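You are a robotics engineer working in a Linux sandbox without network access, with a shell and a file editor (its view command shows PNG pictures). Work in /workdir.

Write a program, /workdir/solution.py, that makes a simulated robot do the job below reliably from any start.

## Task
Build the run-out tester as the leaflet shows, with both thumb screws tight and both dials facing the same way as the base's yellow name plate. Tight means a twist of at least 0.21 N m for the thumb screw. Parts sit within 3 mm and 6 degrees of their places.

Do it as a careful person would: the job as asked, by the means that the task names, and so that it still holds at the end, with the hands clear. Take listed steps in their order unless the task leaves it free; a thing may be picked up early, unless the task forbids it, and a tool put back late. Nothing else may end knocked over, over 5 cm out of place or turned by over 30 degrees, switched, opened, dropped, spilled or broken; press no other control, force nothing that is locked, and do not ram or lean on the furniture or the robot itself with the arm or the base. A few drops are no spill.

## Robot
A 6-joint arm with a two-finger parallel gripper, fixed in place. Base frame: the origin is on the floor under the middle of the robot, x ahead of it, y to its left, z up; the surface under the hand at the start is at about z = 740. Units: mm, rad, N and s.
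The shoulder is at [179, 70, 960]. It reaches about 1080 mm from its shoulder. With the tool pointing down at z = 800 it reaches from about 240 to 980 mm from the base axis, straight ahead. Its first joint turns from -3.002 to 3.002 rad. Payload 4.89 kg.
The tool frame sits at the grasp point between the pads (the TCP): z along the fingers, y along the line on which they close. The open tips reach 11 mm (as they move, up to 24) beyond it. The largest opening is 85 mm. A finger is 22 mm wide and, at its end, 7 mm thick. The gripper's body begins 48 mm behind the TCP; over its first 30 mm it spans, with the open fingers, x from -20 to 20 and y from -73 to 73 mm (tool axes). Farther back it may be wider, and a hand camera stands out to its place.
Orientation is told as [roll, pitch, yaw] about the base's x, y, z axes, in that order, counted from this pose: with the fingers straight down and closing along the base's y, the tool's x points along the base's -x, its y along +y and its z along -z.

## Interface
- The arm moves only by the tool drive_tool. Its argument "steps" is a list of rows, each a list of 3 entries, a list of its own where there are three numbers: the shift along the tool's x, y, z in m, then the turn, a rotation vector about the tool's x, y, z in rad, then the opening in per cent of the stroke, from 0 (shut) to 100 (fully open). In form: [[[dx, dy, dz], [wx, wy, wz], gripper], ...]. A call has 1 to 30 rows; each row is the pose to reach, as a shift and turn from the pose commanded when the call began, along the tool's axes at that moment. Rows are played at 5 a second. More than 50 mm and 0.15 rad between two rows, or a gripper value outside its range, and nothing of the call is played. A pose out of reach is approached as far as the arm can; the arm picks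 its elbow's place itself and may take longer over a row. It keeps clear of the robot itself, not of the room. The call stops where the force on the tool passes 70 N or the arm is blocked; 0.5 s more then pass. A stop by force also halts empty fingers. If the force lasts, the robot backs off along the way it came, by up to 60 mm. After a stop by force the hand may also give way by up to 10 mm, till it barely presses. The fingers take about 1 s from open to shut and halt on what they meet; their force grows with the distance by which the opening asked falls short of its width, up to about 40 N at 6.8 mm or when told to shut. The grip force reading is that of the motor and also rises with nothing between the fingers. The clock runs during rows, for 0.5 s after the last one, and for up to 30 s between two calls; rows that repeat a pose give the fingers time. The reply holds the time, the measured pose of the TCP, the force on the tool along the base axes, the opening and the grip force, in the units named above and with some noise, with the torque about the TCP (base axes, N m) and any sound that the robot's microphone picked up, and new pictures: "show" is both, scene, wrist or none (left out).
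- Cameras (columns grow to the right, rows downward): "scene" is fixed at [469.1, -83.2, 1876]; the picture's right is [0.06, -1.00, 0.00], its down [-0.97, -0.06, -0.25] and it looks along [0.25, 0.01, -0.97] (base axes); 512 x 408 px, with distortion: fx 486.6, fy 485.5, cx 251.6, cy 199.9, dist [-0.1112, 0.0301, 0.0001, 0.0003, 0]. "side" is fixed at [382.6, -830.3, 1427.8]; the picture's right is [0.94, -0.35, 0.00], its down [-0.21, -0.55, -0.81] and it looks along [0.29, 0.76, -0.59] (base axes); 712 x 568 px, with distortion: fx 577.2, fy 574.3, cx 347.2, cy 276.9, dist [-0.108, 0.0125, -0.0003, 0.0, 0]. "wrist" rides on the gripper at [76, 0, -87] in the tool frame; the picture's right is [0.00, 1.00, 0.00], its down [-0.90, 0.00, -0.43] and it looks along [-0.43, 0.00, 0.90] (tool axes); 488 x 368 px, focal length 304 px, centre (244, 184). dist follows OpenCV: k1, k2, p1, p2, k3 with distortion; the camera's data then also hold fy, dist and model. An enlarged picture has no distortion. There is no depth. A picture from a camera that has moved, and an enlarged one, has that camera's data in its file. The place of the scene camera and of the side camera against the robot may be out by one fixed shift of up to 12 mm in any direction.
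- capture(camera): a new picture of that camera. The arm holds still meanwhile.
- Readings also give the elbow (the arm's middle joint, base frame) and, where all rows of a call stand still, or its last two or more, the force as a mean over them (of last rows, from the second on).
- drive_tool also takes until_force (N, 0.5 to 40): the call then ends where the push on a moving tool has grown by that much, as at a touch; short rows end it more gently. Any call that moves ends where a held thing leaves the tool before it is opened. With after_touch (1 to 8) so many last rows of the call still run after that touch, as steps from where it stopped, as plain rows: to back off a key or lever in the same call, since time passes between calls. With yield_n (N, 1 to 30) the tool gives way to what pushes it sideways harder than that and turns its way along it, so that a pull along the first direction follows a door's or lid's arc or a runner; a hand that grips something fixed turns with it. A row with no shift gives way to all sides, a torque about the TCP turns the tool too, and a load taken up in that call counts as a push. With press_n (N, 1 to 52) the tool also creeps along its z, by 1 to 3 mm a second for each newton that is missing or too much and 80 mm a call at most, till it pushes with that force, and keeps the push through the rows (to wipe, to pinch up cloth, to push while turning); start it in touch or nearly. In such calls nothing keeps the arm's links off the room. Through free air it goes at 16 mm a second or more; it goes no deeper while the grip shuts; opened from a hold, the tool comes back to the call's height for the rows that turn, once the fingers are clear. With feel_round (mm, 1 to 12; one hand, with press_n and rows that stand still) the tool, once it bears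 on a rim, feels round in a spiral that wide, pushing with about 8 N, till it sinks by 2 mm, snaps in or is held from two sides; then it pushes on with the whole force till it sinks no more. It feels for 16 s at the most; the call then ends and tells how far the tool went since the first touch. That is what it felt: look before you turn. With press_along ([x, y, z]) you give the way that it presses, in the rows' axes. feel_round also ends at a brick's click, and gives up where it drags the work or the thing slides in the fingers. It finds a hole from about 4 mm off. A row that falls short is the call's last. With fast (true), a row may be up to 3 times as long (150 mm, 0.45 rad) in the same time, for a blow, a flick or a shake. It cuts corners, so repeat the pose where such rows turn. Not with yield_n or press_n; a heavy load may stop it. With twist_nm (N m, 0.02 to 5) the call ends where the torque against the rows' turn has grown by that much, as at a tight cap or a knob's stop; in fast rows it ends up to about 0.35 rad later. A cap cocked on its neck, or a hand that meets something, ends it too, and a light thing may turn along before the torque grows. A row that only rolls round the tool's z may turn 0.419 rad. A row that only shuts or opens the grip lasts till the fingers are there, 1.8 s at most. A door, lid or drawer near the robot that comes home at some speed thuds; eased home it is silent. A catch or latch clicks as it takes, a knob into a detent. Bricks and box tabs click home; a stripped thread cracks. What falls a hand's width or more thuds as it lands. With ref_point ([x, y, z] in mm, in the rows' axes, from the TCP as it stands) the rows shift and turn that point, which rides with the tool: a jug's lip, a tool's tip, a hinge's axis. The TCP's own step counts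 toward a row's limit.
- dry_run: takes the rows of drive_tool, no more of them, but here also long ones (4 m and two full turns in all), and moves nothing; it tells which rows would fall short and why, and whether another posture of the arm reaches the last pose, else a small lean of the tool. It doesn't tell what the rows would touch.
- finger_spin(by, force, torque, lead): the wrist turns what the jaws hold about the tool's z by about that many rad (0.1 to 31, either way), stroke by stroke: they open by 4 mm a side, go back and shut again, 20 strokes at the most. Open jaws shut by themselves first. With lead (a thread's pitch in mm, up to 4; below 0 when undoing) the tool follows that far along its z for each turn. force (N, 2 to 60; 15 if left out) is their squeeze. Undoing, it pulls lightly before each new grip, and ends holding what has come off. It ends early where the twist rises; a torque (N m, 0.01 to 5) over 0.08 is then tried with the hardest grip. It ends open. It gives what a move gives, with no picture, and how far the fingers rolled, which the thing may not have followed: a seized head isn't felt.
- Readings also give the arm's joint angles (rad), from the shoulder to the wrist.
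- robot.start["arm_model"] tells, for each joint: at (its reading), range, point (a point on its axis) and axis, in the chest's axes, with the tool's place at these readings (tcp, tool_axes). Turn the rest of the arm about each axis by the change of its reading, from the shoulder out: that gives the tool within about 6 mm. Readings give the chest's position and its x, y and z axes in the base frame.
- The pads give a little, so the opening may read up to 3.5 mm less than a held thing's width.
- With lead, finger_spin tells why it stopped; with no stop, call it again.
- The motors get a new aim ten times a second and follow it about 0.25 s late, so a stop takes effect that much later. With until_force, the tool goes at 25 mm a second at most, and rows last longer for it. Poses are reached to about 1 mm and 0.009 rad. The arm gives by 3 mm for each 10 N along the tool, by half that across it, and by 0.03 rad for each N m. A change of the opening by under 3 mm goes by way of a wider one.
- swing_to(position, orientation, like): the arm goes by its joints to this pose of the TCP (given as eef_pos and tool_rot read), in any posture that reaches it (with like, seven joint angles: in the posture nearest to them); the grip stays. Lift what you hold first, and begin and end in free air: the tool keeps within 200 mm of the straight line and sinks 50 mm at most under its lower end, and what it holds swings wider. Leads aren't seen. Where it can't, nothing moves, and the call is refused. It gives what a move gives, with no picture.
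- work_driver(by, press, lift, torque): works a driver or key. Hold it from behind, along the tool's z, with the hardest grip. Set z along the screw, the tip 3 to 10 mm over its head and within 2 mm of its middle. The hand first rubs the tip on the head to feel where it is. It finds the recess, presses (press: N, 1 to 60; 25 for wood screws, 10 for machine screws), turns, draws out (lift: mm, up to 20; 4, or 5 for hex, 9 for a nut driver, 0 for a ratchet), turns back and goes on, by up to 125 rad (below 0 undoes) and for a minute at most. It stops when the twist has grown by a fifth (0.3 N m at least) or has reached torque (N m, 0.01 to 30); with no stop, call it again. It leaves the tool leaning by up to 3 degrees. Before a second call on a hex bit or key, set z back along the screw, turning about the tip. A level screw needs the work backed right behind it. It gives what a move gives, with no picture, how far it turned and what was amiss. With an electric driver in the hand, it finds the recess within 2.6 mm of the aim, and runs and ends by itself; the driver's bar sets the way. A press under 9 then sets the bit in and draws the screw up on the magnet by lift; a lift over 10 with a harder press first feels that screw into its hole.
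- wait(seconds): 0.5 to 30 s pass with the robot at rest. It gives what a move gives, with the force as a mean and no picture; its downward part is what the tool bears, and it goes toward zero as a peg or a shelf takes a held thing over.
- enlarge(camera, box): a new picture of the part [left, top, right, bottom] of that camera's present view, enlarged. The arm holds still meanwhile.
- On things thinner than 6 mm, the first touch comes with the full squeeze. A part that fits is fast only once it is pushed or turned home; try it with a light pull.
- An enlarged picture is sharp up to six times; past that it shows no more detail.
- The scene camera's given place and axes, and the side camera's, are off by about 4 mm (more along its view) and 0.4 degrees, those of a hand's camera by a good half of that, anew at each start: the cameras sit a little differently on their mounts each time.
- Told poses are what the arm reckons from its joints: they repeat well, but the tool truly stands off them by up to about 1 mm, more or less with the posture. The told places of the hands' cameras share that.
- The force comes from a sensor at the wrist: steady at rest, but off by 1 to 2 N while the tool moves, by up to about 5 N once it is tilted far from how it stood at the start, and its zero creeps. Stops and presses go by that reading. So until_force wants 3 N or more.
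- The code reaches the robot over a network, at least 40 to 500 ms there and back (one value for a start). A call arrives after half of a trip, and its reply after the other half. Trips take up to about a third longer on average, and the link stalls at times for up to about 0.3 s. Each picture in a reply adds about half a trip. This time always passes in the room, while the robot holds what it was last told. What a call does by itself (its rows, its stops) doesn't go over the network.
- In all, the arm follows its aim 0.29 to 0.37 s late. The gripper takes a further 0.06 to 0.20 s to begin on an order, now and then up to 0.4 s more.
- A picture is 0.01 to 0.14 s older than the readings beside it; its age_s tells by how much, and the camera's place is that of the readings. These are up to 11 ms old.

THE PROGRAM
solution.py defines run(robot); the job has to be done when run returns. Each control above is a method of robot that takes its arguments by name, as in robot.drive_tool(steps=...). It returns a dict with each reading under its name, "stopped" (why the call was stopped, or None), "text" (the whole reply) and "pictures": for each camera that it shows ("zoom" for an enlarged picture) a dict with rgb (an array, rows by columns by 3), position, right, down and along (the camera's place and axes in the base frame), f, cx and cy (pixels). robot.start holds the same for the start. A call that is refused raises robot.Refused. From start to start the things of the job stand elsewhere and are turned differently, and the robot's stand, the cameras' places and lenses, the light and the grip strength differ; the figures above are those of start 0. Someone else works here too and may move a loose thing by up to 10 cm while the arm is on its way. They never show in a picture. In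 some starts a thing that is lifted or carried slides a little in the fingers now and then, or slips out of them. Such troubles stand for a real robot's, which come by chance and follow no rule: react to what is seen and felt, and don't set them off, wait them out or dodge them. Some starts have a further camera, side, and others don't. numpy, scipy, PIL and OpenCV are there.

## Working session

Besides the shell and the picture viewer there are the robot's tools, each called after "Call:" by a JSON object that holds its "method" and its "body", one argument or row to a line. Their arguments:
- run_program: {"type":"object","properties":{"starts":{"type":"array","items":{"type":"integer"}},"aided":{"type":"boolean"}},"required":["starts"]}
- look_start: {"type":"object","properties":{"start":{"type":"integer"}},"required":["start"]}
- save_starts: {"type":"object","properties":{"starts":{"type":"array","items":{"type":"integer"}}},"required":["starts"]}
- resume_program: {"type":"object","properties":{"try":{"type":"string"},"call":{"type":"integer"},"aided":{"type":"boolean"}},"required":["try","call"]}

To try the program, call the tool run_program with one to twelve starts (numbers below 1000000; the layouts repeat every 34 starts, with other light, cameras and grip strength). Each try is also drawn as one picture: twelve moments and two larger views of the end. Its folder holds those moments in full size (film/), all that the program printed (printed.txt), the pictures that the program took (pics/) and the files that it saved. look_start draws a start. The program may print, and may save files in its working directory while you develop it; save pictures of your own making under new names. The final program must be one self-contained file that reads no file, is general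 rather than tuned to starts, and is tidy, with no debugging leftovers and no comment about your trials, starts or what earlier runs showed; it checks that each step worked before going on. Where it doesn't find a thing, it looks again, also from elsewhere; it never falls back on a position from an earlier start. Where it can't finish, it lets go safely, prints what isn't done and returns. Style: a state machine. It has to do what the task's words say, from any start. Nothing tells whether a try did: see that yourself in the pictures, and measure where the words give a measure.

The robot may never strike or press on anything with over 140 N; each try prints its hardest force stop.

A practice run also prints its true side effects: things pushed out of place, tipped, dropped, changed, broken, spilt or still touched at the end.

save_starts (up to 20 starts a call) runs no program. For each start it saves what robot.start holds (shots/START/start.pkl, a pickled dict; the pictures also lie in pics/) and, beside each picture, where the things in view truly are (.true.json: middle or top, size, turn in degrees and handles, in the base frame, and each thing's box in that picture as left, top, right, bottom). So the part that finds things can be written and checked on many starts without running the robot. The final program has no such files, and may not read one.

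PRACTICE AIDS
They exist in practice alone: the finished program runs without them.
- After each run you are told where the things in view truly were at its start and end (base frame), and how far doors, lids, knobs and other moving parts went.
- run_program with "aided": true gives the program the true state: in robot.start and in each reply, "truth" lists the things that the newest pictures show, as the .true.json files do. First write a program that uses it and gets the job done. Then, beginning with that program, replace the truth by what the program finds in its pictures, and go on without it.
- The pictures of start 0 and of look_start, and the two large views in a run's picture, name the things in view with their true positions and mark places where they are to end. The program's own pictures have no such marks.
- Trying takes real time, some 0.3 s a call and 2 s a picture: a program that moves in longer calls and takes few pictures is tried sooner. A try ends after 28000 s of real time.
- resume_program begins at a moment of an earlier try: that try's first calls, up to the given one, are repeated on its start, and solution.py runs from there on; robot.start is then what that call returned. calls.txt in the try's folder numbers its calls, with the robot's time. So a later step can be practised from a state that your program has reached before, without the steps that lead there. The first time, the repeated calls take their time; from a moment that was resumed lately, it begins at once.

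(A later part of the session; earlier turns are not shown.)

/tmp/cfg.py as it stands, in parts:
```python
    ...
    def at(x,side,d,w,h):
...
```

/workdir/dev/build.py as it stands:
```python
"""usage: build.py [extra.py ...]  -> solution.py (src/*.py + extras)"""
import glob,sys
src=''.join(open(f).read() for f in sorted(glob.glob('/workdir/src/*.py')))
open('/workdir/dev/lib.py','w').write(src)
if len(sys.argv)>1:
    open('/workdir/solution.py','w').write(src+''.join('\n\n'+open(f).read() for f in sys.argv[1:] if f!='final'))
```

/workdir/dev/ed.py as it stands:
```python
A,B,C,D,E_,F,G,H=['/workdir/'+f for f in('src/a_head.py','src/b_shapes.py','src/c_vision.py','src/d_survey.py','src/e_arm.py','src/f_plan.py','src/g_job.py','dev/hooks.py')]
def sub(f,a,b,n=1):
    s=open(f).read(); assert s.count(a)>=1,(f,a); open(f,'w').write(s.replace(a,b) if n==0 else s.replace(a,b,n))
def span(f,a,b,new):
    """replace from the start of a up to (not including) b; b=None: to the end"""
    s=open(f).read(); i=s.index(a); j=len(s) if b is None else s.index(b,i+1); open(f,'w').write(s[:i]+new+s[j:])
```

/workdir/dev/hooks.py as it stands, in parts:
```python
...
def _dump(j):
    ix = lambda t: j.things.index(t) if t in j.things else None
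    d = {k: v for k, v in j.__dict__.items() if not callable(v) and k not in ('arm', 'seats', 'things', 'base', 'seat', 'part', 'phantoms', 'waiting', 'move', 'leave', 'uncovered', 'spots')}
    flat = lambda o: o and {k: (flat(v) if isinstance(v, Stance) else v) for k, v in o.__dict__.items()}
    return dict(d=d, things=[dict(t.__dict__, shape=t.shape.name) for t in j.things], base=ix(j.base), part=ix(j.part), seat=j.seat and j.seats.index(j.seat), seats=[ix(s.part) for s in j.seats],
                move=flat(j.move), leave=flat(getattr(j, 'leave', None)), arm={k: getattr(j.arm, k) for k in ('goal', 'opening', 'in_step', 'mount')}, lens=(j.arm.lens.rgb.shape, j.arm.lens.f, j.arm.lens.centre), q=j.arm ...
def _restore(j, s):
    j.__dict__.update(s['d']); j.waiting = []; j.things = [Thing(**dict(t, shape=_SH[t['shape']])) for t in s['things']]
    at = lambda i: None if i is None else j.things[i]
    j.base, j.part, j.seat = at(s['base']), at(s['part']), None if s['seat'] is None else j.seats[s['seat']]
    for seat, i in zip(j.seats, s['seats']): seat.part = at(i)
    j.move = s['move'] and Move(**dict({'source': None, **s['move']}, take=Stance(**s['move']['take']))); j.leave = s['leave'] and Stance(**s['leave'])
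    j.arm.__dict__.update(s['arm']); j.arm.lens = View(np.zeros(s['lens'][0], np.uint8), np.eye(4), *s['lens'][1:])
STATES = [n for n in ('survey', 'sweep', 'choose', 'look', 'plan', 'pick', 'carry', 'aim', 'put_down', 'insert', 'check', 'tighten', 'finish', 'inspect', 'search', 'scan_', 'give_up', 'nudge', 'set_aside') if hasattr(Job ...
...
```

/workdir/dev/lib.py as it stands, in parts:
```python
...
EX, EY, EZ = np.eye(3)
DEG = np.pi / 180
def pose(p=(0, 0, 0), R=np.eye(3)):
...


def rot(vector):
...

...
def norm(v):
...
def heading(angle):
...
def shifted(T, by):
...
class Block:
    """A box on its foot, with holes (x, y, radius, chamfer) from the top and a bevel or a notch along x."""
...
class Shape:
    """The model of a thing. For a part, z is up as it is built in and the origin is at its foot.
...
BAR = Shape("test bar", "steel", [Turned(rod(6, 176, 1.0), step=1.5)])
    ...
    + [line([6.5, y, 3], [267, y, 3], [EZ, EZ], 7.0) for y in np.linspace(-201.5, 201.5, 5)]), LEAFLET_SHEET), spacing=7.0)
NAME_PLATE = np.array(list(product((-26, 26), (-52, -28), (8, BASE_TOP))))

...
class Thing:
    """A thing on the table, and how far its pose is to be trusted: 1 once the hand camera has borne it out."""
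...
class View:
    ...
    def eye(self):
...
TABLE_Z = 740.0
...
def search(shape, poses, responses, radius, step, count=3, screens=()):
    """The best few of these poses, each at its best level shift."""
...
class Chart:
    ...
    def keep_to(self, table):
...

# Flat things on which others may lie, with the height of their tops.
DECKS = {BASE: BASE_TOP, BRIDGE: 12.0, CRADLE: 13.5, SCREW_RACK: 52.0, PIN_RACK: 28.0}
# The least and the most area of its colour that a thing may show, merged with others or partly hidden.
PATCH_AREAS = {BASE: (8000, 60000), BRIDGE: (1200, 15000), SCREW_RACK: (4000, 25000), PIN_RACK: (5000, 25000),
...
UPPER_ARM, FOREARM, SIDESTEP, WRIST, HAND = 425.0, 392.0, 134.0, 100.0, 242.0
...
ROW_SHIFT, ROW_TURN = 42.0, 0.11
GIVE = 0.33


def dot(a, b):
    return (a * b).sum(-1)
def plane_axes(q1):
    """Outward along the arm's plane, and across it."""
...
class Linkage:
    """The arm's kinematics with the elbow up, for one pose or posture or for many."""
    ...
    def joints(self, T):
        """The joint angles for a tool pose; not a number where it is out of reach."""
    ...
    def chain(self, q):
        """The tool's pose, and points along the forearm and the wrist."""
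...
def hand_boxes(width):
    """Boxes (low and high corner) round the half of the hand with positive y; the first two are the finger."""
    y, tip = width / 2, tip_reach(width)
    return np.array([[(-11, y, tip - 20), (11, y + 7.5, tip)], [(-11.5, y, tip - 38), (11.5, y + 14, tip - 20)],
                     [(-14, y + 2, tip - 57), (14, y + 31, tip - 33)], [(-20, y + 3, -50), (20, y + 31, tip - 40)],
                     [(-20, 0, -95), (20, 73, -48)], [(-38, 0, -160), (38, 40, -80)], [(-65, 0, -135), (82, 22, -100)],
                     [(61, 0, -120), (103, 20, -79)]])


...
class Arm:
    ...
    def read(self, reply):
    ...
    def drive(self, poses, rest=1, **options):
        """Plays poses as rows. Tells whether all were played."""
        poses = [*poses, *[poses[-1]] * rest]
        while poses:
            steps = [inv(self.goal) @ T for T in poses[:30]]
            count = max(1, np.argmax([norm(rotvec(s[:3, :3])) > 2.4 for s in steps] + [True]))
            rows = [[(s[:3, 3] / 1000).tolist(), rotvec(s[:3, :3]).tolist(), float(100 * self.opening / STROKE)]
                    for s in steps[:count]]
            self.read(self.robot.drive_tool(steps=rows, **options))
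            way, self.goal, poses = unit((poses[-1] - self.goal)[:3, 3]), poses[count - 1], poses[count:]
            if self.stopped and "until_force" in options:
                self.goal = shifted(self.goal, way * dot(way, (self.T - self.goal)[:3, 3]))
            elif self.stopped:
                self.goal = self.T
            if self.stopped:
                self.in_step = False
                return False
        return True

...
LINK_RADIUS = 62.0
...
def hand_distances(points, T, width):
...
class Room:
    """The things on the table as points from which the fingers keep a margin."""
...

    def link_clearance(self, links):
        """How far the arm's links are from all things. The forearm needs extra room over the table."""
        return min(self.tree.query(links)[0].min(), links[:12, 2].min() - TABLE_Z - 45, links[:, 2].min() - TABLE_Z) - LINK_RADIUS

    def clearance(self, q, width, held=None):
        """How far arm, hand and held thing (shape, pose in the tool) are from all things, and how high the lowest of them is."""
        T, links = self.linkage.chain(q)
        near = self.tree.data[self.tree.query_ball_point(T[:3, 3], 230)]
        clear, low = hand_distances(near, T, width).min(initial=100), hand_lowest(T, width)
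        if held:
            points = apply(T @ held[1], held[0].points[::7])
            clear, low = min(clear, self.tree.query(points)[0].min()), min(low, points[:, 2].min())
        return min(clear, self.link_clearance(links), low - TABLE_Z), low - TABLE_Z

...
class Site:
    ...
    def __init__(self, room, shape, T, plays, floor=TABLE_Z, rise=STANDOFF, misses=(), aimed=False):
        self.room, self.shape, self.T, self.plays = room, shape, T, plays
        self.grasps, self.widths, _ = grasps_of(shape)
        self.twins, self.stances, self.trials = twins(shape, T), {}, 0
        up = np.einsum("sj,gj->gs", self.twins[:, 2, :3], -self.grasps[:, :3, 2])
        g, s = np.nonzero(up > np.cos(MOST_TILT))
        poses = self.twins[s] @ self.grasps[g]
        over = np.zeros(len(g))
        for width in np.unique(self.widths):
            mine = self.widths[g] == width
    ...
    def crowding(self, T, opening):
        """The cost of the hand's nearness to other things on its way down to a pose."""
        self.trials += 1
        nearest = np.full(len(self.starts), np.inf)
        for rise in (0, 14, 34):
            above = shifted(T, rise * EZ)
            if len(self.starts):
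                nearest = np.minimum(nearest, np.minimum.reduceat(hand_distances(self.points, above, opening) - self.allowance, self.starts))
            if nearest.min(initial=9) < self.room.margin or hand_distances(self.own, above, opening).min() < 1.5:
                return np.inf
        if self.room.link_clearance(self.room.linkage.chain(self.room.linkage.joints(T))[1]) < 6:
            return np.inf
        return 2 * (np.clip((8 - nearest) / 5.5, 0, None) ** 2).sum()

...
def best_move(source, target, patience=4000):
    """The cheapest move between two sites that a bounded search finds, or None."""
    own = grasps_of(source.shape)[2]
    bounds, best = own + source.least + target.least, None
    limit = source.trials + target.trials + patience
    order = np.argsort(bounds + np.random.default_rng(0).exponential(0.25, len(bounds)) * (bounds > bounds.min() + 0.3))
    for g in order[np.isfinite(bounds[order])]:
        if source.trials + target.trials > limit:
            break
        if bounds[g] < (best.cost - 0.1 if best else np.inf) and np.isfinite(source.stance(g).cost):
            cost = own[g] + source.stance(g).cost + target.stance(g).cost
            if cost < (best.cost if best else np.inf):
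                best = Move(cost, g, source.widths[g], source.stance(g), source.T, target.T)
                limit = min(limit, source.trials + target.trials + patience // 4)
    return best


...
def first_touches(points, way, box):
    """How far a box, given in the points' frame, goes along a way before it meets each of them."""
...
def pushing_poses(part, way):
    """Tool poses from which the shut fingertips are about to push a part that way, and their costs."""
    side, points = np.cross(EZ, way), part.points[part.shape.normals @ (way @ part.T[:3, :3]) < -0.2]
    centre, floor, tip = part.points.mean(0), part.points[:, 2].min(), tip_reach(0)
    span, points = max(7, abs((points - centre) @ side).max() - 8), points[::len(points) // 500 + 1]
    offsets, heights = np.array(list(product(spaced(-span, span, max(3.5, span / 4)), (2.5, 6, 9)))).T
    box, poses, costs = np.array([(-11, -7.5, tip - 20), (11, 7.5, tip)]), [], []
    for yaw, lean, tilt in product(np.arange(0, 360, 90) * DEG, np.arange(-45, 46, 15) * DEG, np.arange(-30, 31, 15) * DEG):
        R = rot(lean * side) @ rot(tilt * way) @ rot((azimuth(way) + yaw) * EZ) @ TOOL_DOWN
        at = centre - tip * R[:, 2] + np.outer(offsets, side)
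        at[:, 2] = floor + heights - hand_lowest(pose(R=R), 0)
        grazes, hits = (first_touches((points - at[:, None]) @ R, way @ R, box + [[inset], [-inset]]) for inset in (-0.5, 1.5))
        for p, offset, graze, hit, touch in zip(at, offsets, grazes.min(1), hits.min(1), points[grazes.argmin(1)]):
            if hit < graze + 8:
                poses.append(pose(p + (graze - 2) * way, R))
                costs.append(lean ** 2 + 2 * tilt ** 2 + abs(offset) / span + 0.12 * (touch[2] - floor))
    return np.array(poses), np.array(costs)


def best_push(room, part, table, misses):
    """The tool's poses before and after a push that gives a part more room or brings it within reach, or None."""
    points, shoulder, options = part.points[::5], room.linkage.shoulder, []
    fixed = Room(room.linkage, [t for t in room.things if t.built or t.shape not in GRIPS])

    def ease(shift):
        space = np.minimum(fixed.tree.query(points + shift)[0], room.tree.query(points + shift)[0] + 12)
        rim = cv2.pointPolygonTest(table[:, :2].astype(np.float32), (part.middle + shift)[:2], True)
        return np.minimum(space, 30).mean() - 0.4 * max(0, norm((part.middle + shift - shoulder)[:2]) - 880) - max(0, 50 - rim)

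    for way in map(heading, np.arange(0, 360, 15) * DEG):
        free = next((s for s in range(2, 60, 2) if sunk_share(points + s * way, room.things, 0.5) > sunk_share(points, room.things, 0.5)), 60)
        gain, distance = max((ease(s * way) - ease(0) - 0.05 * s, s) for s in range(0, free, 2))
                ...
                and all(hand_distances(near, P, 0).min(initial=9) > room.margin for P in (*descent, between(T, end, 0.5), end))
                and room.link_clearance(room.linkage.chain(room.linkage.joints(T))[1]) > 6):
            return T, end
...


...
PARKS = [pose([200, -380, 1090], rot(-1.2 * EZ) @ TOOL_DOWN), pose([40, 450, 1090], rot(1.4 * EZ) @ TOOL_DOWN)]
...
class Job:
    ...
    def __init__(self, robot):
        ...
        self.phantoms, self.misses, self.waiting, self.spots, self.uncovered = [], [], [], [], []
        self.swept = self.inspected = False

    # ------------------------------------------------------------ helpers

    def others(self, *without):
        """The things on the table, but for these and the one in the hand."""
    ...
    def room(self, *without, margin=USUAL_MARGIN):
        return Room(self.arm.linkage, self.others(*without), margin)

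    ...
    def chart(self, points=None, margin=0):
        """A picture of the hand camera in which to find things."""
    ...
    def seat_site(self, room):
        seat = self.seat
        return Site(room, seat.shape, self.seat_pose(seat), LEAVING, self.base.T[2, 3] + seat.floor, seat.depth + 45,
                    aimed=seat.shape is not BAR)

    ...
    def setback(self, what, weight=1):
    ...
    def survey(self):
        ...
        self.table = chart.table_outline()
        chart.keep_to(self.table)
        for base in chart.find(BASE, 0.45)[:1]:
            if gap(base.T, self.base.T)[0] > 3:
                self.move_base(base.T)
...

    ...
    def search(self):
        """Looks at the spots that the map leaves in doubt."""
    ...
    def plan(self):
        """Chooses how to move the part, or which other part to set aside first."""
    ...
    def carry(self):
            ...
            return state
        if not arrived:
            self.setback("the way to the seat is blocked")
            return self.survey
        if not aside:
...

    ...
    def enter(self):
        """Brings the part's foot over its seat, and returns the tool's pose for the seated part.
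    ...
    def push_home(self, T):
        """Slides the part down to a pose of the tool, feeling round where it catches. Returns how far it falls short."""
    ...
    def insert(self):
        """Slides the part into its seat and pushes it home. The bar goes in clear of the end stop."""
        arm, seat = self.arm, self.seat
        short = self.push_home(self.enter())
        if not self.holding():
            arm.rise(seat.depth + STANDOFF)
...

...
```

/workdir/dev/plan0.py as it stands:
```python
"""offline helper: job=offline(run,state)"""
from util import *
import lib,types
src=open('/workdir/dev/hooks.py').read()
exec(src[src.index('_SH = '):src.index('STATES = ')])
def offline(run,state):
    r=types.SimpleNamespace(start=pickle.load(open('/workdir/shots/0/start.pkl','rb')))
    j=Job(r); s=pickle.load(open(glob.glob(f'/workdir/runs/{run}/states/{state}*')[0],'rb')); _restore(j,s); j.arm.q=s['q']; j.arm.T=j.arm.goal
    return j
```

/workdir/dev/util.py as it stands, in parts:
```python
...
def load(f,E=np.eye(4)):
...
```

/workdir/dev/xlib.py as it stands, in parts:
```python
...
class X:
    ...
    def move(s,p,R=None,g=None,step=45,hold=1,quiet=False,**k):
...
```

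```bash
cd /workdir/dev; cp lib.py /tmp/lib_old.py; python3 - <<'E'
from ed import *
span(E_,'    return np.array([[(-11, y, tip - 20)','                     [(-20, 0, -95)','''    return np.array([[(-11, y, tip - 38), (11, y + 7.5, tip)], [(-8, y + 7, tip - 38), (8, y + 14, tip - 5.3)],
                     [(-14, y + 2, tip - 57), (14, y + 30, tip - 37)], [(-20, y + 3, -50), (20, y + 33, tip - 44)],
''')
sub(E_,'''GIVE = 0.33
''','''GIVE = 0.33
# The robot's stand: its chest, and where the mast behind the shoulder rises.
CHEST, MAST = Shape("chest", "black", [Block((200, 410, 60), step=200, at=pose([80, 0, 745]))], spacing=14.0), (-70, -162)
''')
sub(E_,'''            self.read(self.robot.drive_tool(steps=rows, **options))
''','''            reply = self.robot.drive_tool(steps=rows, **options)
            self.read(reply)
            fell_short = "out of reach" in reply["text"]
''')
sub(E_,'''            if self.stopped and "until_force" in options:
                self.goal = shifted(self.goal, way * dot(way, (self.T - self.goal)[:3, 3]))
            elif self.stopped:
                self.goal = self.T
            if self.stopped:
                self.in_step = False
                return False
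''','''            if self.stopped or fell_short:
                on_line = shifted(self.goal, way * dot(way, (self.T - self.goal)[:3, 3]))
                self.goal, self.in_step = on_line if "until_force" in options and not fell_short else self.T, False
                return False
''')
sub(B,'NAME_PLATE = ','WALL = Shape("wall", "paper", [Block((20, 1500, 650), step=500, at=pose([10, 0, 0]))], spacing=25.0)\nNAME_PLATE = ')
span(F,'    def link_clearance','    def clearance','''    def link_clearance(self, q, width):
        """How far the arm's links are from all things, and the arm from itself. The forearm needs extra room over the table."""
        (T, links), shoulder, side = self.linkage.chain(q), self.linkage.shoulder, SIDESTEP * plane_axes(q[0])[1]
        corners = np.array([shoulder - 160 * EZ, shoulder, shoulder + side, links[7] + side, links[7]])
        upper_arm = np.linspace(corners[:-1], corners[1:], 12).reshape(-1, 3)
        things = min(self.tree.query(links)[0].min(), links[:12, 2].min() - TABLE_Z - 45, links[:, 2].min() - TABLE_Z)
        return min(things - LINK_RADIUS, hand_distances(upper_arm, T, width).min() - 88, norm(upper_arm[:, :2] - MAST).min() - 74)

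''')
sub(F,'''        T, links = self.linkage.chain(q)
        near =''','''        T = self.linkage.chain(q)[0]
        near =''')
sub(F,'self.link_clearance(links), low','self.link_clearance(q, width), low')
sub(F,'''        if self.room.link_clearance(self.room.linkage.chain(self.room.linkage.joints(T))[1]) < 6:
''','''        if any(self.room.link_clearance(q, opening) < 6 for q in self.room.linkage.joints(np.array([T, shifted(T, self.rise * EZ)]))):
''')
sub(F,'self.room, self.shape, self.T, self.plays = room, shape, T, plays','self.room, self.shape, self.T, self.plays, self.rise = room, shape, T, plays, rise')
sub(F,'room.link_clearance(room.linkage.chain(room.linkage.joints(T))[1]) > 6','room.link_clearance(room.linkage.joints(T), 0) > 6')
sub(F,'''    box, poses, costs = np.array([(-11, -7.5, tip - 20), (11, 7.5, tip)]), [], []
''','''    boxes, poses, costs = [np.array([low * (1, 0, 1) - high * EY, high]) for low, high in hand_boxes(0)[:2]], [], []
''')
sub(F,'''        grazes, hits = (first_touches((points - at[:, None]) @ R, way @ R, box + [[inset], [-inset]]) for inset in (-0.5, 1.5))
''','''        grazes, hits = (np.minimum(*(first_touches((points - at[:, None]) @ R, way @ R, box + [[inset], [-inset]]) for box in boxes))
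                        for inset in (-0.5, 1.5))
''')
sub(G,'''        self.swept = self.inspected = False
''','''        self.swept = self.inspected = False
        self.chest, self.wall = Thing(CHEST, np.eye(4), True), None
''')
sub(G,'return Room(self.arm.linkage, self.others(*without), margin)','return Room(self.arm.linkage, [*self.others(*without), *filter(None, (self.chest, self.wall))], margin)')
sub(G,'''        chart.keep_to(self.table)
        for base in''','''        chart.keep_to(self.table)
        self.wall = Thing(WALL, far_edge(self.table), True)
        for base in''')
sub(D,'''

# Flat things on which''','''

def far_edge(table):
    """The pose of the table's edge that stands against the wall, with x pointing away from the robot."""
    angle = min(np.arange(-15, 15.1, 0.5) * DEG, key=lambda a: np.ptp(table @ heading(a)))
    return pose((table @ heading(angle)).max() * heading(angle) + TABLE_Z * EZ, rot(angle * EZ))


# Flat things on which''')
sub(G,'''seat.depth + 45,
                    aimed=seat.shape is not BAR)''','''seat.depth + 45,
                    self.misses, aimed=seat.shape is not BAR)''')
sub(G,'''        if not arrived:
            self.setback("the way to the seat is blocked")''','''        if not arrived:
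            self.misses.append(self.leave.T)
            self.setback("the way to the seat is blocked")''')
sub(G,'''        short = self.push_home(self.enter())
''','''        T = self.enter()
        short = self.push_home(T) if norm((arm.T - T)[:2, 3]) < 5 else seat.depth
''')
sub(H,"'waiting', 'move', 'leave', 'uncovered', 'spots')}","'waiting', 'move', 'leave', 'uncovered', 'spots', 'chest', 'wall')}")
sub(H,"    j.arm.__dict__.update(s['arm']);","    j.wall = Thing(WALL, far_edge(j.table), True)\n    j.arm.__dict__.update(s['arm']);")
E
python3 build.py; sed -n '/def pushing_poses/,/return np.array(poses)/p' ../src/f_plan.py; python3 - <<'E'
from util import *
import pickle
print(len(CHEST.points),len(WALL.points),CHEST.low,CHEST.high,WALL.low,WALL.high)
L=Linkage(np.array([60,0,959.9])); room=Room(L,[Thing(CHEST,np.eye(4),True)])
bad,good=pickle.load(open('/tmp/body9.pkl','rb'))
t=time.time(); b=np.array([room.clearance(q,85)[0] for q,_ in bad]); g=np.array([room.clearance(q,85)[0] for q in good]); print(np.sort(b)[-6:],(g<6).mean(),(time.time()-t)/len(g))
print([room.clearance(L.joints(P),85) for P in PARKS])
E
```

```text
def pushing_poses(part, way):
    """Tool poses from which the shut fingertips are about to push a part that way, and their costs."""
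    side, points = np.cross(EZ, way), part.points[part.shape.normals @ (way @ part.T[:3, :3]) < -0.2]
    centre, floor, tip = part.points.mean(0), part.points[:, 2].min(), tip_reach(0)
    span, points = max(7, abs((points - centre) @ side).max() - 8), points[::len(points) // 500 + 1]
    offsets, heights = np.array(list(product(spaced(-span, span, max(3.5, span / 4)), (2.5, 6, 9)))).T
    boxes, poses, costs = [np.array([low * (1, 0, 1) - high * EY, high]) for low, high in hand_boxes(0)[:2]], [], []
    for yaw, lean, tilt in product(np.arange(0, 360, 90) * DEG, np.arange(-45, 46, 15) * DEG, np.arange(-30, 31, 15) * DEG):
        R = rot(lean * side) @ rot(tilt * way) @ rot((azimuth(way) + yaw) * EZ) @ TOOL_DOWN
        at = centre - tip * R[:, 2] + np.outer(offsets, side)
        at[:, 2] = floor + heights - hand_lowest(pose(R=R), 0)
        grazes, hits = (np.minimum(*(first_touches((points - at[:, None]) @ R, way @ R, box + [[inset], [-inset]]) for box in boxes))
                        for inset in (-0.5, 1.5))
        for p, offset, graze, hit, touch in zip(at, offsets, grazes.min(1), hits.min(1), points[grazes.argmin(1)]):
            if hit < graze + 8:
                poses.append(pose(p + (graze - 2) * way, R))
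                costs.append(lean ** 2 + 2 * tilt ** 2 + abs(offset) / span + 0.12 * (touch[2] - floor))
    return np.array(poses), np.array(costs)
1352 3294 [ -20. -205.  745.] [180. 205. 805.] [   0. -750.    0.] [ 20. 750. 650.]
[ 59.53  60.76 100.   100.   100.   100.  ] 0.025534565082001245 0.0010130711306618881
[(np.float64(100.0), np.float64(338.8184427617134)), (np.float64(56.88014629762682), np.float64(338.8184427617134))]
```

```bash
cd /workdir/dev; python3 - <<'E'
from util import *
import pickle
L=Linkage(np.array([60,0,959.9])); room=Room(L,[Thing(CHEST,np.eye(4),True)])
bad,good=pickle.load(open('/tmp/body9.pkl','rb'))
for q,_ in bad:
    c=room.clearance(q,85)[0]
    T,links=L.chain(q); side=134*plane_axes(q[0])[1]
    if c>6: print(round(c),q.round(2),'wrist',np.rint(links[0]),'elbow',np.rint(links[7]),np.rint(links[7]+side))
E
sed -n '/def chain/,/return T, np/p' ../src/e_arm.py
```

```text
100 [-1.97 -0.32  2.6   2.35  1.31 -1.07] wrist [  -4. -151. 1107.] elbow [ 111.  122. 1364.] [ 235.   70. 1364.]
30 [-1.98 -0.46  2.47  1.51  1.25  0.05] wrist [  -6. -152. 1175.] elbow [ 136.  174. 1340.] [ 259.  121. 1340.]
61 [-1.9  -0.22  2.13  1.12  1.38 -2.27] wrist [ -29. -263. 1243.] elbow [  89.   87. 1375.] [ 216.   44. 1375.]
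100 [-1.88 -0.28  2.26  1.48  1.09 -1.56] wrist [ -13. -231. 1213.] elbow [  95.  113. 1368.] [ 223.   72. 1368.]
60 [-1.87 -0.22  2.29  1.46  1.46 -1.72] wrist [ -14. -240. 1189.] elbow [  88.   89. 1374.] [ 216.   50. 1374.]
9 [-1.66 -0.03  2.57  2.07  1.8   0.77] wrist [  41. -209. 1063.] elbow [  61.   14. 1385.] [ 195.    2. 1385.]
100 [-1.92 -0.29  2.41  1.84  0.92 -0.  ] wrist [ -12. -199. 1163.] elbow [ 102.  116. 1367.] [ 228.   71. 1367.]
25 [-1.95 -0.24  2.57  1.55  0.95  0.29] wrist [  -8. -172. 1103.] elbow [  97.   93. 1373.] [ 221.   43. 1373.]
100 [-1.92 -0.33  2.46  2.38  1.26  0.21] wrist [  -7. -184. 1154.] elbow [ 107.  128. 1362.] [ 233.   83. 1362.]
9 [ 0.54 -0.59  2.28  1.63  1.48  0.98] wrist [ 193.   79. 1267.] elbow [-142. -120. 1314.] [-210.   -5. 1314.]
    def chain(self, q):
        """The tool's pose, and points along the forearm and the wrist."""
        out, across = plane_axes(q[..., 0])
        q2, q3, q4, q5, q6 = (q[..., i, None] for i in range(1, 6))
        elbow = self.shoulder + UPPER_ARM * (np.sin(q2) * out + np.cos(q2) * EZ)
        wrist = elbow + FOREARM * (np.sin(q2 + q3) * out + np.cos(q2 + q3) * EZ)
        link = np.cos(q2 + q3 - q4) * out - np.sin(q2 + q3 - q4) * EZ
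        centre = wrist + SIDESTEP * across + WRIST * link
        z = np.cos(q5) * across - np.sin(q5) * np.cross(link, across)
        x = -np.cos(q6) * link - np.sin(q6) * np.cross(z, link)
        T = np.zeros((*q.shape[:-1], 4, 4))
        T[..., :3, :], T[..., 3, 3] = np.stack([x, np.cross(z, x), z, centre + HAND * z], -1), 1
        points = [wrist + share * (elbow - wrist) for share in np.linspace(0, 1, 8)]
        points += [wrist + side * across for side in (-10, 45, 90, 145)]
        points += [centre + along * link for along in (-50, 12)] + [centre + along * z for along in (-12, 45, 80)]
        return T, np.stack(points, -2)
```

```bash
cd /workdir/dev; python3 - <<'E'
from ed import *
span(F,'        things = min(self.tree.query(links)','    def clearance','''        things = min(self.tree.query(links)[0].min(), links[:12, 2].min() - TABLE_Z - 45, links[:, 2].min() - TABLE_Z)
        mast = norm(np.vstack([upper_arm, links])[:, :2] - MAST).min()
        return min(things - LINK_RADIUS, mast - 76, hand_distances(upper_arm, T, width).min() - 88)

''')
E
python3 build.py; python3 - <<'E'
from util import *
import pickle
L=Linkage(np.array([60,0,959.9])); room=Room(L,[Thing(CHEST,np.eye(4),True)])
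bad,good=pickle.load(open('/tmp/body9.pkl','rb'))
t=time.time(); b=np.array([room.clearance(q,85)[0] for q,_ in bad]); g=np.array([room.clearance(q,85)[0] for q in good]); print(np.sort(b)[-6:],(g<6).mean(),(time.time()-t)/len(g))
print([room.clearance(L.joints(P),85) for P in PARKS])
E
cat > t20.py <<'E'
"""replan every move of a run offline (from the state saved after the look)"""
from plan0 import *
import re,io,contextlib
for run in sys.argv[1:]:
    log=open(f'/workdir/runs/{run}/log.txt').read(); out=[]; done=set()
    for m in re.finditer(r'== look (\d+):.* call (\d+) real.*\n((?:[^=].*\n)*)== plan.*\n((?:[^=].*\n)*)',log):
        old=re.search(r'move cost (\S+)',m.group(4))
        if not old or 'setback' in m.group(4) or int(m.group(2))>620: continue
        j=offline(run,'%04d_look'%int(m.group(2))); old=float(old.group(1))
        if 'aside call' in m.group(0).split('\n')[0]: continue
        j.seat.setbacks=0; j.misses=[]
        t=time.time()
        with contextlib.redirect_stdout(io.StringIO()) as f: nxt=j.plan()
        new=j.move.cost if j.move else np.inf
        if abs(new-old)>0.6 or nxt.__name__!='pick' or time.time()-t>8: out.append('%s:%s %.1f>%.1f%s %s %s%.0fs'%(m.group(1),j.seat.shape.name[-5:],old,new,'A'*bool(j.move and j.move.aside),nxt.__name__,f.getvalue().strip()[-28:],time.time()-t))
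    print(run,' | '.join(out),flush=True)
E
(python3 t20.py 016_start9 016_start16 016_start18 016_start5 015_start2 > /tmp/o1 2>&1 &  python3 t20.py 016_start13 016_start1 016_start15 015_start4 015_start6 015_start10 > /tmp/o2 2>&1; wait); cat /tmp/o1 /tmp/o2 | cut -c1-900
```

```text
[0.   0.64 0.83 1.01 3.61 8.58] 0.03632966576707494 0.0008135005748195225
[(np.float64(56.971970878540674), np.float64(338.8184427617134)), (np.float64(54.88014629762682), np.float64(338.8184427617134))]
016_start9 0:dowel 1.6>1.7 pick 12s | 1:dowel 1.6>1.7 pick 12s | 2:dowel 1.6>1.7 pick 11s | 3:dowel 1.6>1.7 pick 14s | 7:t bar 0.3>0.3 pick 9s | 14:screw 6.3>3.5A pick 4s
016_start16 0:dowel 1.6>1.7 pick 12s | 1:dowel 1.7>1.7 pick 9s | 2:dowel 2.2>2.2 pick 9s | 3:dowel 1.9>1.9 pick 9s | 7:t bar 11.4>inf nudge 32s | 7:t bar 14.6>inf nudge 31s | 7:t bar 17.3>inf nudge 25s | 7:t bar 17.9>inf nudge 29s | 7:t bar 20.6>inf nudge 26s | 7:t bar 21.1>inf nudge 25s | 7:t bar 23.7>inf nudge 25s | 7:t bar 5.1>inf look ar: the bridge is in the way18s | 7:t bar 5.4>inf look ar: the bridge is in the way19s | 14:screw 6.0>3.9A pick 2s
016_start18 6: stop 12.3>11.4A pick 2s
016_start5 2:dowel 1.6>1.7 pick 12s
015_start2 6: stop 3.1>9.9A pick 2s | 7:t bar 5.0>3.4 pick 5s | 14:screw 3.8>6.0A pick 1s | 18:dial 5.3>4.4 pick 0s | 19:dial 4.9>5.6 pick 1s
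016_start13 0:dowel 1.6>1.7 pick 11s | 1:dowel 1.7>1.7 pick 12s | 2:dowel 2.1>2.3 pick 10s | 3:dowel 14.4>1.7 pick 14s | 7:t bar 1.5>0.0 look ar: the bridge is in the way0s
016_start1 0:dowel 1.6>1.7 pick 12s | 1:dowel 1.6>1.7 pick 10s | 2:dowel 1.7>1.7 pick 10s | 3:dowel 1.8>1.8 pick 12s
016_start15 0:dowel 1.6>1.7 pick 11s | 1:dowel 1.6>1.7 pick 9s | 3:dowel 2.3>2.3 pick 10s | 7:t bar 3.1>2.4 pick 10s
015_start4 0:dowel 1.6>1.7 pick 9s | 1:dowel 1.6>1.7 pick 10s | 2:dowel 1.7>1.7 pick 10s | 3:dowel 1.6>1.7 pick 8s | 7:t bar 2.3>2.7 pick 14s
015_start6 0:dowel 1.6>1.7 pick 10s | 7:t bar 3.2>3.2 pick 9s | 13:screw 3.5>2.8 pick 1s | 18:dial 6.0>5.4A pick 2s | 18:dial 3.9>3.3 pick 0s
015_start10 2:dowel 5.6>inf nudge 8s | 18:dial 5.5>4.8A pick 2s | 18:dial 3.8>3.2 pick 0s | 19:dial 5.5>4.6 pick 0s | 19:dial 6.6>5.9 pick 1s
```

```bash
cd /workdir; python3 - <<'E'
import sys; sys.path.insert(0,'dev')
from ed import *
sub(F,"if bounds[g] < (best.cost - 0.1 if best","if bounds[g] < (best.cost - 0.2 if best")
E
for s in 1 16 15 9; do awk '/== aim 7:test bar test bar  /{f=1} /== choose 7/{f=0} f' runs/016_start$s/log.txt | grep -v "fit check" | tail -14 | cut -c1-170;  awk '/== check 7:test bar/{f=1} /== choose 7/{f=0} f' runs/016_start$s/log.txt | grep "fit check" | head -1 | cut -c1-170; echo; done; cat start0/pics/000_scene.true.json 2>/dev/null | head -c 600; ls start0/pics shots/0 | head -20
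```

```text
   fit measure_in_hand test bar score 0.64 n 301 moved [-0.01 -0.06  0.59] rot [-0.   -1.18  0.15] at [-0.14 -0.06 20.99]
   fit aim tester base score 0.48 n 165 moved [ 0.11 -0.2   0.  ] rot [0.   0.   0.13] at [748.19 -84.97 753.5 ]
== insert 7:test bar test bar  call 185 real 596
   #186 drive 4 {'until_force': 8} t470 [748.3, -91.8, 843.5] F [0.5, 0.1, -0.9] w 12.10  
   #187 drive 16 {'until_force': 8} t474 [748.6, -92.0, 819.8] F [0.5, -0.1, 0.5] w 12.10 stopped in row 16: TOUCH 
   #188 drive 7 {'press_n': 15} t476 [748.7, -92.1, 819.3] F [-2.7, 1.4, 12.4] w 12.10  
   #189 drive 3  t477 [748.7, -92.1, 819.3] F [-0.5, 0.7, 4.6] w 12.10  
   #190 drive 4  t479 [748.7, -92.1, 819.3] F [0.2, 0.6, 2.3] w 12.10  
   #191 drive 13 {'until_force': 4} t481 [748.6, -89.0, 819.2] F [-0.1, 1.0, 1.0] w 12.10 stopped in row 6: TOUCH 
   #192 drive 3  t482 [748.6, -89.4, 819.2] F [-1.3, 3.6, 4.0] w 12.10  
   #193 drive 1  t485 [748.6, -89.4, 819.2] F [0.0, 0.6, -0.5] w 21.80  
   #194 drive 10  t488 [748.9, -90.2, 871.8] F [0.7, 0.1, -0.5] w 21.80  
== check 7:test bar test bar  call 194 real 650
   photo p052 #195 f 344
   fit check test bar score 0.59 n 256 moved [ 0.33  0.01 -7.49] rot [ 0.01 -0.    0.04] at [748.51 -85.96 792.01]

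   fit aim tester base score 0.47 n 136 moved [ 0.13 -0.03 -0.  ] rot [-0.   -0.   -0.02] at [645.95 -85.24 753.5 ]
== insert 7:test bar test bar  call 264 real 1010
   #265 drive 4 {'until_force': 8} t806 [675.5, -84.1, 844.4] F [-0.2, -0.6, -2.1] w 11.50  
   #266 drive 16 {'until_force': 8} t810 [676.1, -84.4, 819.5] F [-0.3, -0.1, -0.4] w 12.00 stopped in row 16: TOUCH 
   #267 drive 7 {'press_n': 15} t812 [676.3, -84.4, 819.4] F [-3.8, 1.0, 15.8] w 12.00  
   #268 drive 3  t813 [676.3, -84.4, 819.5] F [-0.3, 0.1, 2.2] w 12.00  
   #269 drive 4  t814 [676.3, -84.4, 819.5] F [0.4, -0.1, -0.6] w 12.00  
   #270 drive 14 {'until_force': 4} t818 [664.7, -84.5, 819.3] F [0.9, -0.8, -1.5] w 12.00  
   #271 drive 5  t820 [669.7, -84.4, 819.3] F [-0.3, -1.4, -1.5] w 12.00  
   #272 drive 3  t821 [671.1, -84.4, 819.5] F [-0.3, -0.8, 1.3] w 12.00  
   #273 drive 1  t823 [671.0, -84.4, 819.5] F [-0.2, -0.3, -0.7] w 22.10  
   #274 drive 10  t826 [670.6, -84.4, 873.1] F [0.3, -0.2, -1.5] w 22.10  
== check 7:test bar test bar  call 274 real 1074
   photo p073 #275 f 356
   fit check test bar score 0.69 n 235 moved [ 0.01 -0.34 -8.85] rot [-0.    0.04 -0.38] at [646.96 -85.54 790.65]

   fit aim tester base score 0.59 n 161 moved [ 0.24 -0.03  0.  ] rot [ 0.    0.   -0.09] at [651.66   9.51 753.5 ]
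== insert 7:test bar test bar  call 186 real 574
   #187 drive 4 {'until_force': 8} t445 [652.7, 12.8, 841.4] F [-0.7, 0.6, -0.8] w 12.00  
   #188 drive 16 {'until_force': 8} t449 [652.7, 13.2, 818.6] F [-0.4, 0.9, -0.7] w 12.00 stopped in row 15: TOUCH 
   #189 drive 7 {'press_n': 15} t451 [652.7, 13.3, 817.9] F [-4.7, 1.1, 14.9] w 12.00  
   #190 drive 3  t452 [652.8, 13.3, 818.0] F [-1.1, 1.2, 3.7] w 12.00  
   #191 drive 4  t454 [652.4, 13.3, 818.4] F [-0.8, 0.7, -1.0] w 12.00  
   #192 drive 13 {'until_force': 4} t457 [656.8, 24.1, 818.4] F [-1.8, 0.0, -0.7] w 12.00  
   #193 drive 4  t459 [655.0, 19.3, 818.3] F [-1.2, 1.1, 0.3] w 12.00  
   #194 drive 3  t460 [654.4, 18.5, 818.1] F [0.7, 0.8, 0.4] w 12.00  
   #195 drive 1  t461 [654.4, 18.4, 817.0] F [-0.5, 1.1, 0.5] w 21.90  
   #196 drive 10  t464 [654.7, 18.4, 872.5] F [-0.5, 0.5, 0.0] w 21.90  
== check 7:test bar test bar  call 196 real 625
   photo p051 #197 f 304
   fit check test bar score 0.52 n 363 moved [-0.33  0.18 -0.41] rot [ 0.16 -0.06  0.28] at [650.98   8.75 799.09]

   fit aim tester base score 0.52 n 157 moved [0.23 0.06 0.  ] rot [ 0.  0. -0.] at [462.17 -21.4  753.5 ]
== insert 7:test bar test bar  call 198 real 613
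   #199 drive 4 {'until_force': 8} t479 [456.5, -23.9, 838.7] F [0.7, -0.4, -1.9] w 11.50  
   #200 drive 16 {'until_force': 8} t483 [456.5, -24.0, 814.5] F [0.9, -0.6, 0.0] w 11.50 stopped in row 16: TOUCH 
   #201 drive 7 {'press_n': 15} t485 [456.5, -24.0, 814.4] F [-2.1, 0.2, 13.8] w 11.50  
   #202 drive 3  t487 [456.6, -24.0, 814.5] F [1.0, -1.2, -0.7] w 11.50  
   #203 drive 4  t488 [456.6, -24.0, 815.0] F [0.5, -0.9, -2.6] w 11.50  
   #204 drive 14 {'until_force': 4} t492 [467.1, -19.7, 815.2] F [-2.0, -1.8, -1.1] w 11.50  
   #205 drive 5  t494 [462.8, -21.4, 815.4] F [0.3, -0.7, -1.8] w 11.50  
   #206 drive 3  t495 [461.4, -21.7, 814.4] F [0.2, -0.9, -0.5] w 11.50  
   #207 drive 1  t496 [461.4, -21.7, 814.5] F [0.4, -1.0, -0.4] w 22.10  
   #208 drive 10  t499 [461.5, -21.8, 869.5] F [0.1, -0.7, -0.5] w 22.10  
== check 7:test bar test bar  call 208 real 656
   photo p055 #209 f 304
   fit check test bar score 0.70 n 262 moved [-0.12 -0.04 -8.69] rot [-0.    0.    0.43] at [461.13 -21.82 790.81]

shots/0:
pics
start.pkl

start0/pics:
000_scene.json
000_scene.png
000_side.json
000_side.png
000_wrist.json
000_wrist.png
```

```bash
cd /workdir; ls shots/0/pics pics | head; python3 -c "
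import json,glob
d=json.load(open(glob.glob('shots/0/pics/*scene.true.json')[0])); print(type(d), [k for k in d][:3] if isinstance(d,dict) else d[8])" | cut -c1-700
```

```text
pics:

shots/0/pics:
000_scene.json
000_scene.png
000_scene.true.json
000_side.json
000_side.png
000_side.true.json
000_wrist.json
<class 'dict'> ['time_s', 'things']
```

View /workdir/start0/pics/000_scene.png

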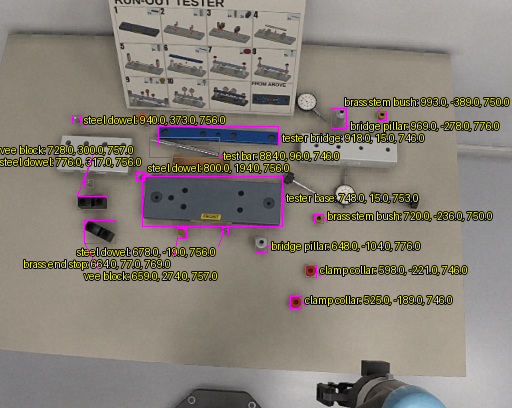

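```bash
cd /workdir; ls runs | head -12; for d in runs/001* runs/002*; do echo $d; ls $d $d/pics | grep -v json | tr '\n' ' ' | cut -c1-500; echo; done
```

```text
002_start0
003_start0
004_start0
005_start1
005_start18
005_start2
005_start3
005_start6
005_start9
006_start2
007_start2
007_start4
runs/001*

runs/002_start0
runs/002_start0: calls.txt film film.png leaf.png pics printed.txt solution.py  runs/002_start0/pics: 000_scene.png 000_side.png 000_wrist.png 001_zoom.png 
ls: cannot access 'runs/001*': No such file or directory
ls: cannot access 'runs/001*/pics': No such file or directory
```

View /workdir/runs/002_start0/leaf.png

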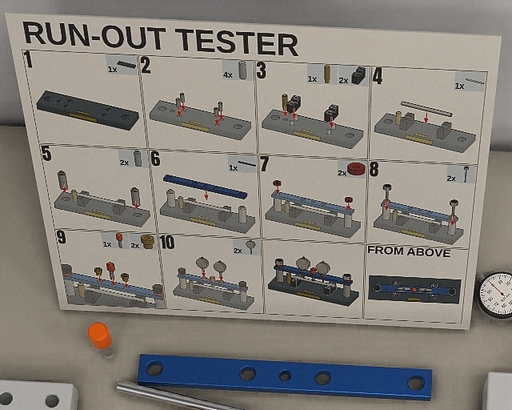

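```bash
cd /workdir; for d in runs/003* runs/004*; do echo $d; ls $d $d/pics | grep -v json | tr '\n' ' ' | cut -c1-700; echo; done
```

```text
runs/003_start0
runs/003_start0: base.png bases.png calls.txt film film.png leaf.png leafa.png leafb.png leafc.png leafd.png leafs.png left.png pics printed.txt right.png rights.png solution.py  runs/003_start0/pics: 000_scene.png 000_side.png 000_wrist.png 001_zoom.png 002_zoom.png 003_zoom.png 004_zoom.png 005_zoom.png 006_zoom.png 007_zoom.png 008_zoom.png 009_zoom.png 010_zoom.png 011_zoom.png 

runs/004_start0
runs/004_start0: base.pkl base.png baseL.pkl baseL.png baseR.pkl baseR.png bridge.pkl bridge.png bush.pkl bush.png calls.txt dial.pkl dial.png film film.png g0.pkl g0.png g100.pkl g100.png g30.pkl g30.png g60.pkl g60.png gs0.pkl gs0.png gs100.pkl gs100.png gs30.pkl gs30.png gs60.pkl gs60.png hold.pkl hold.png orange.pkl orange.png pics pil.pkl pil.png pins.pkl pins.png printed.txt screw.pkl screw.png solution.py vee.pkl vee.png  runs/004_start0/pics: 000_scene.png 000_side.png 000_wrist.png 002_wrist.png 003_zoom.png 004_zoom.png 007_zoom.png 009_zoom.png 011_zoom.png 014_zoom.png 016_zoom.png 019_zoom.png 021_zoom.png 024_zoom.png 026_zoom.png 030_wrist.png 031_zoom.png 033_wrist.png 034_zo
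```

```bash
cd /workdir/dev; python3 mont.py /tmp/a.png 2 1.4 ../runs/003_start0/leaf{a,b,c,d}.png && echo ok
```

```text
ok
```

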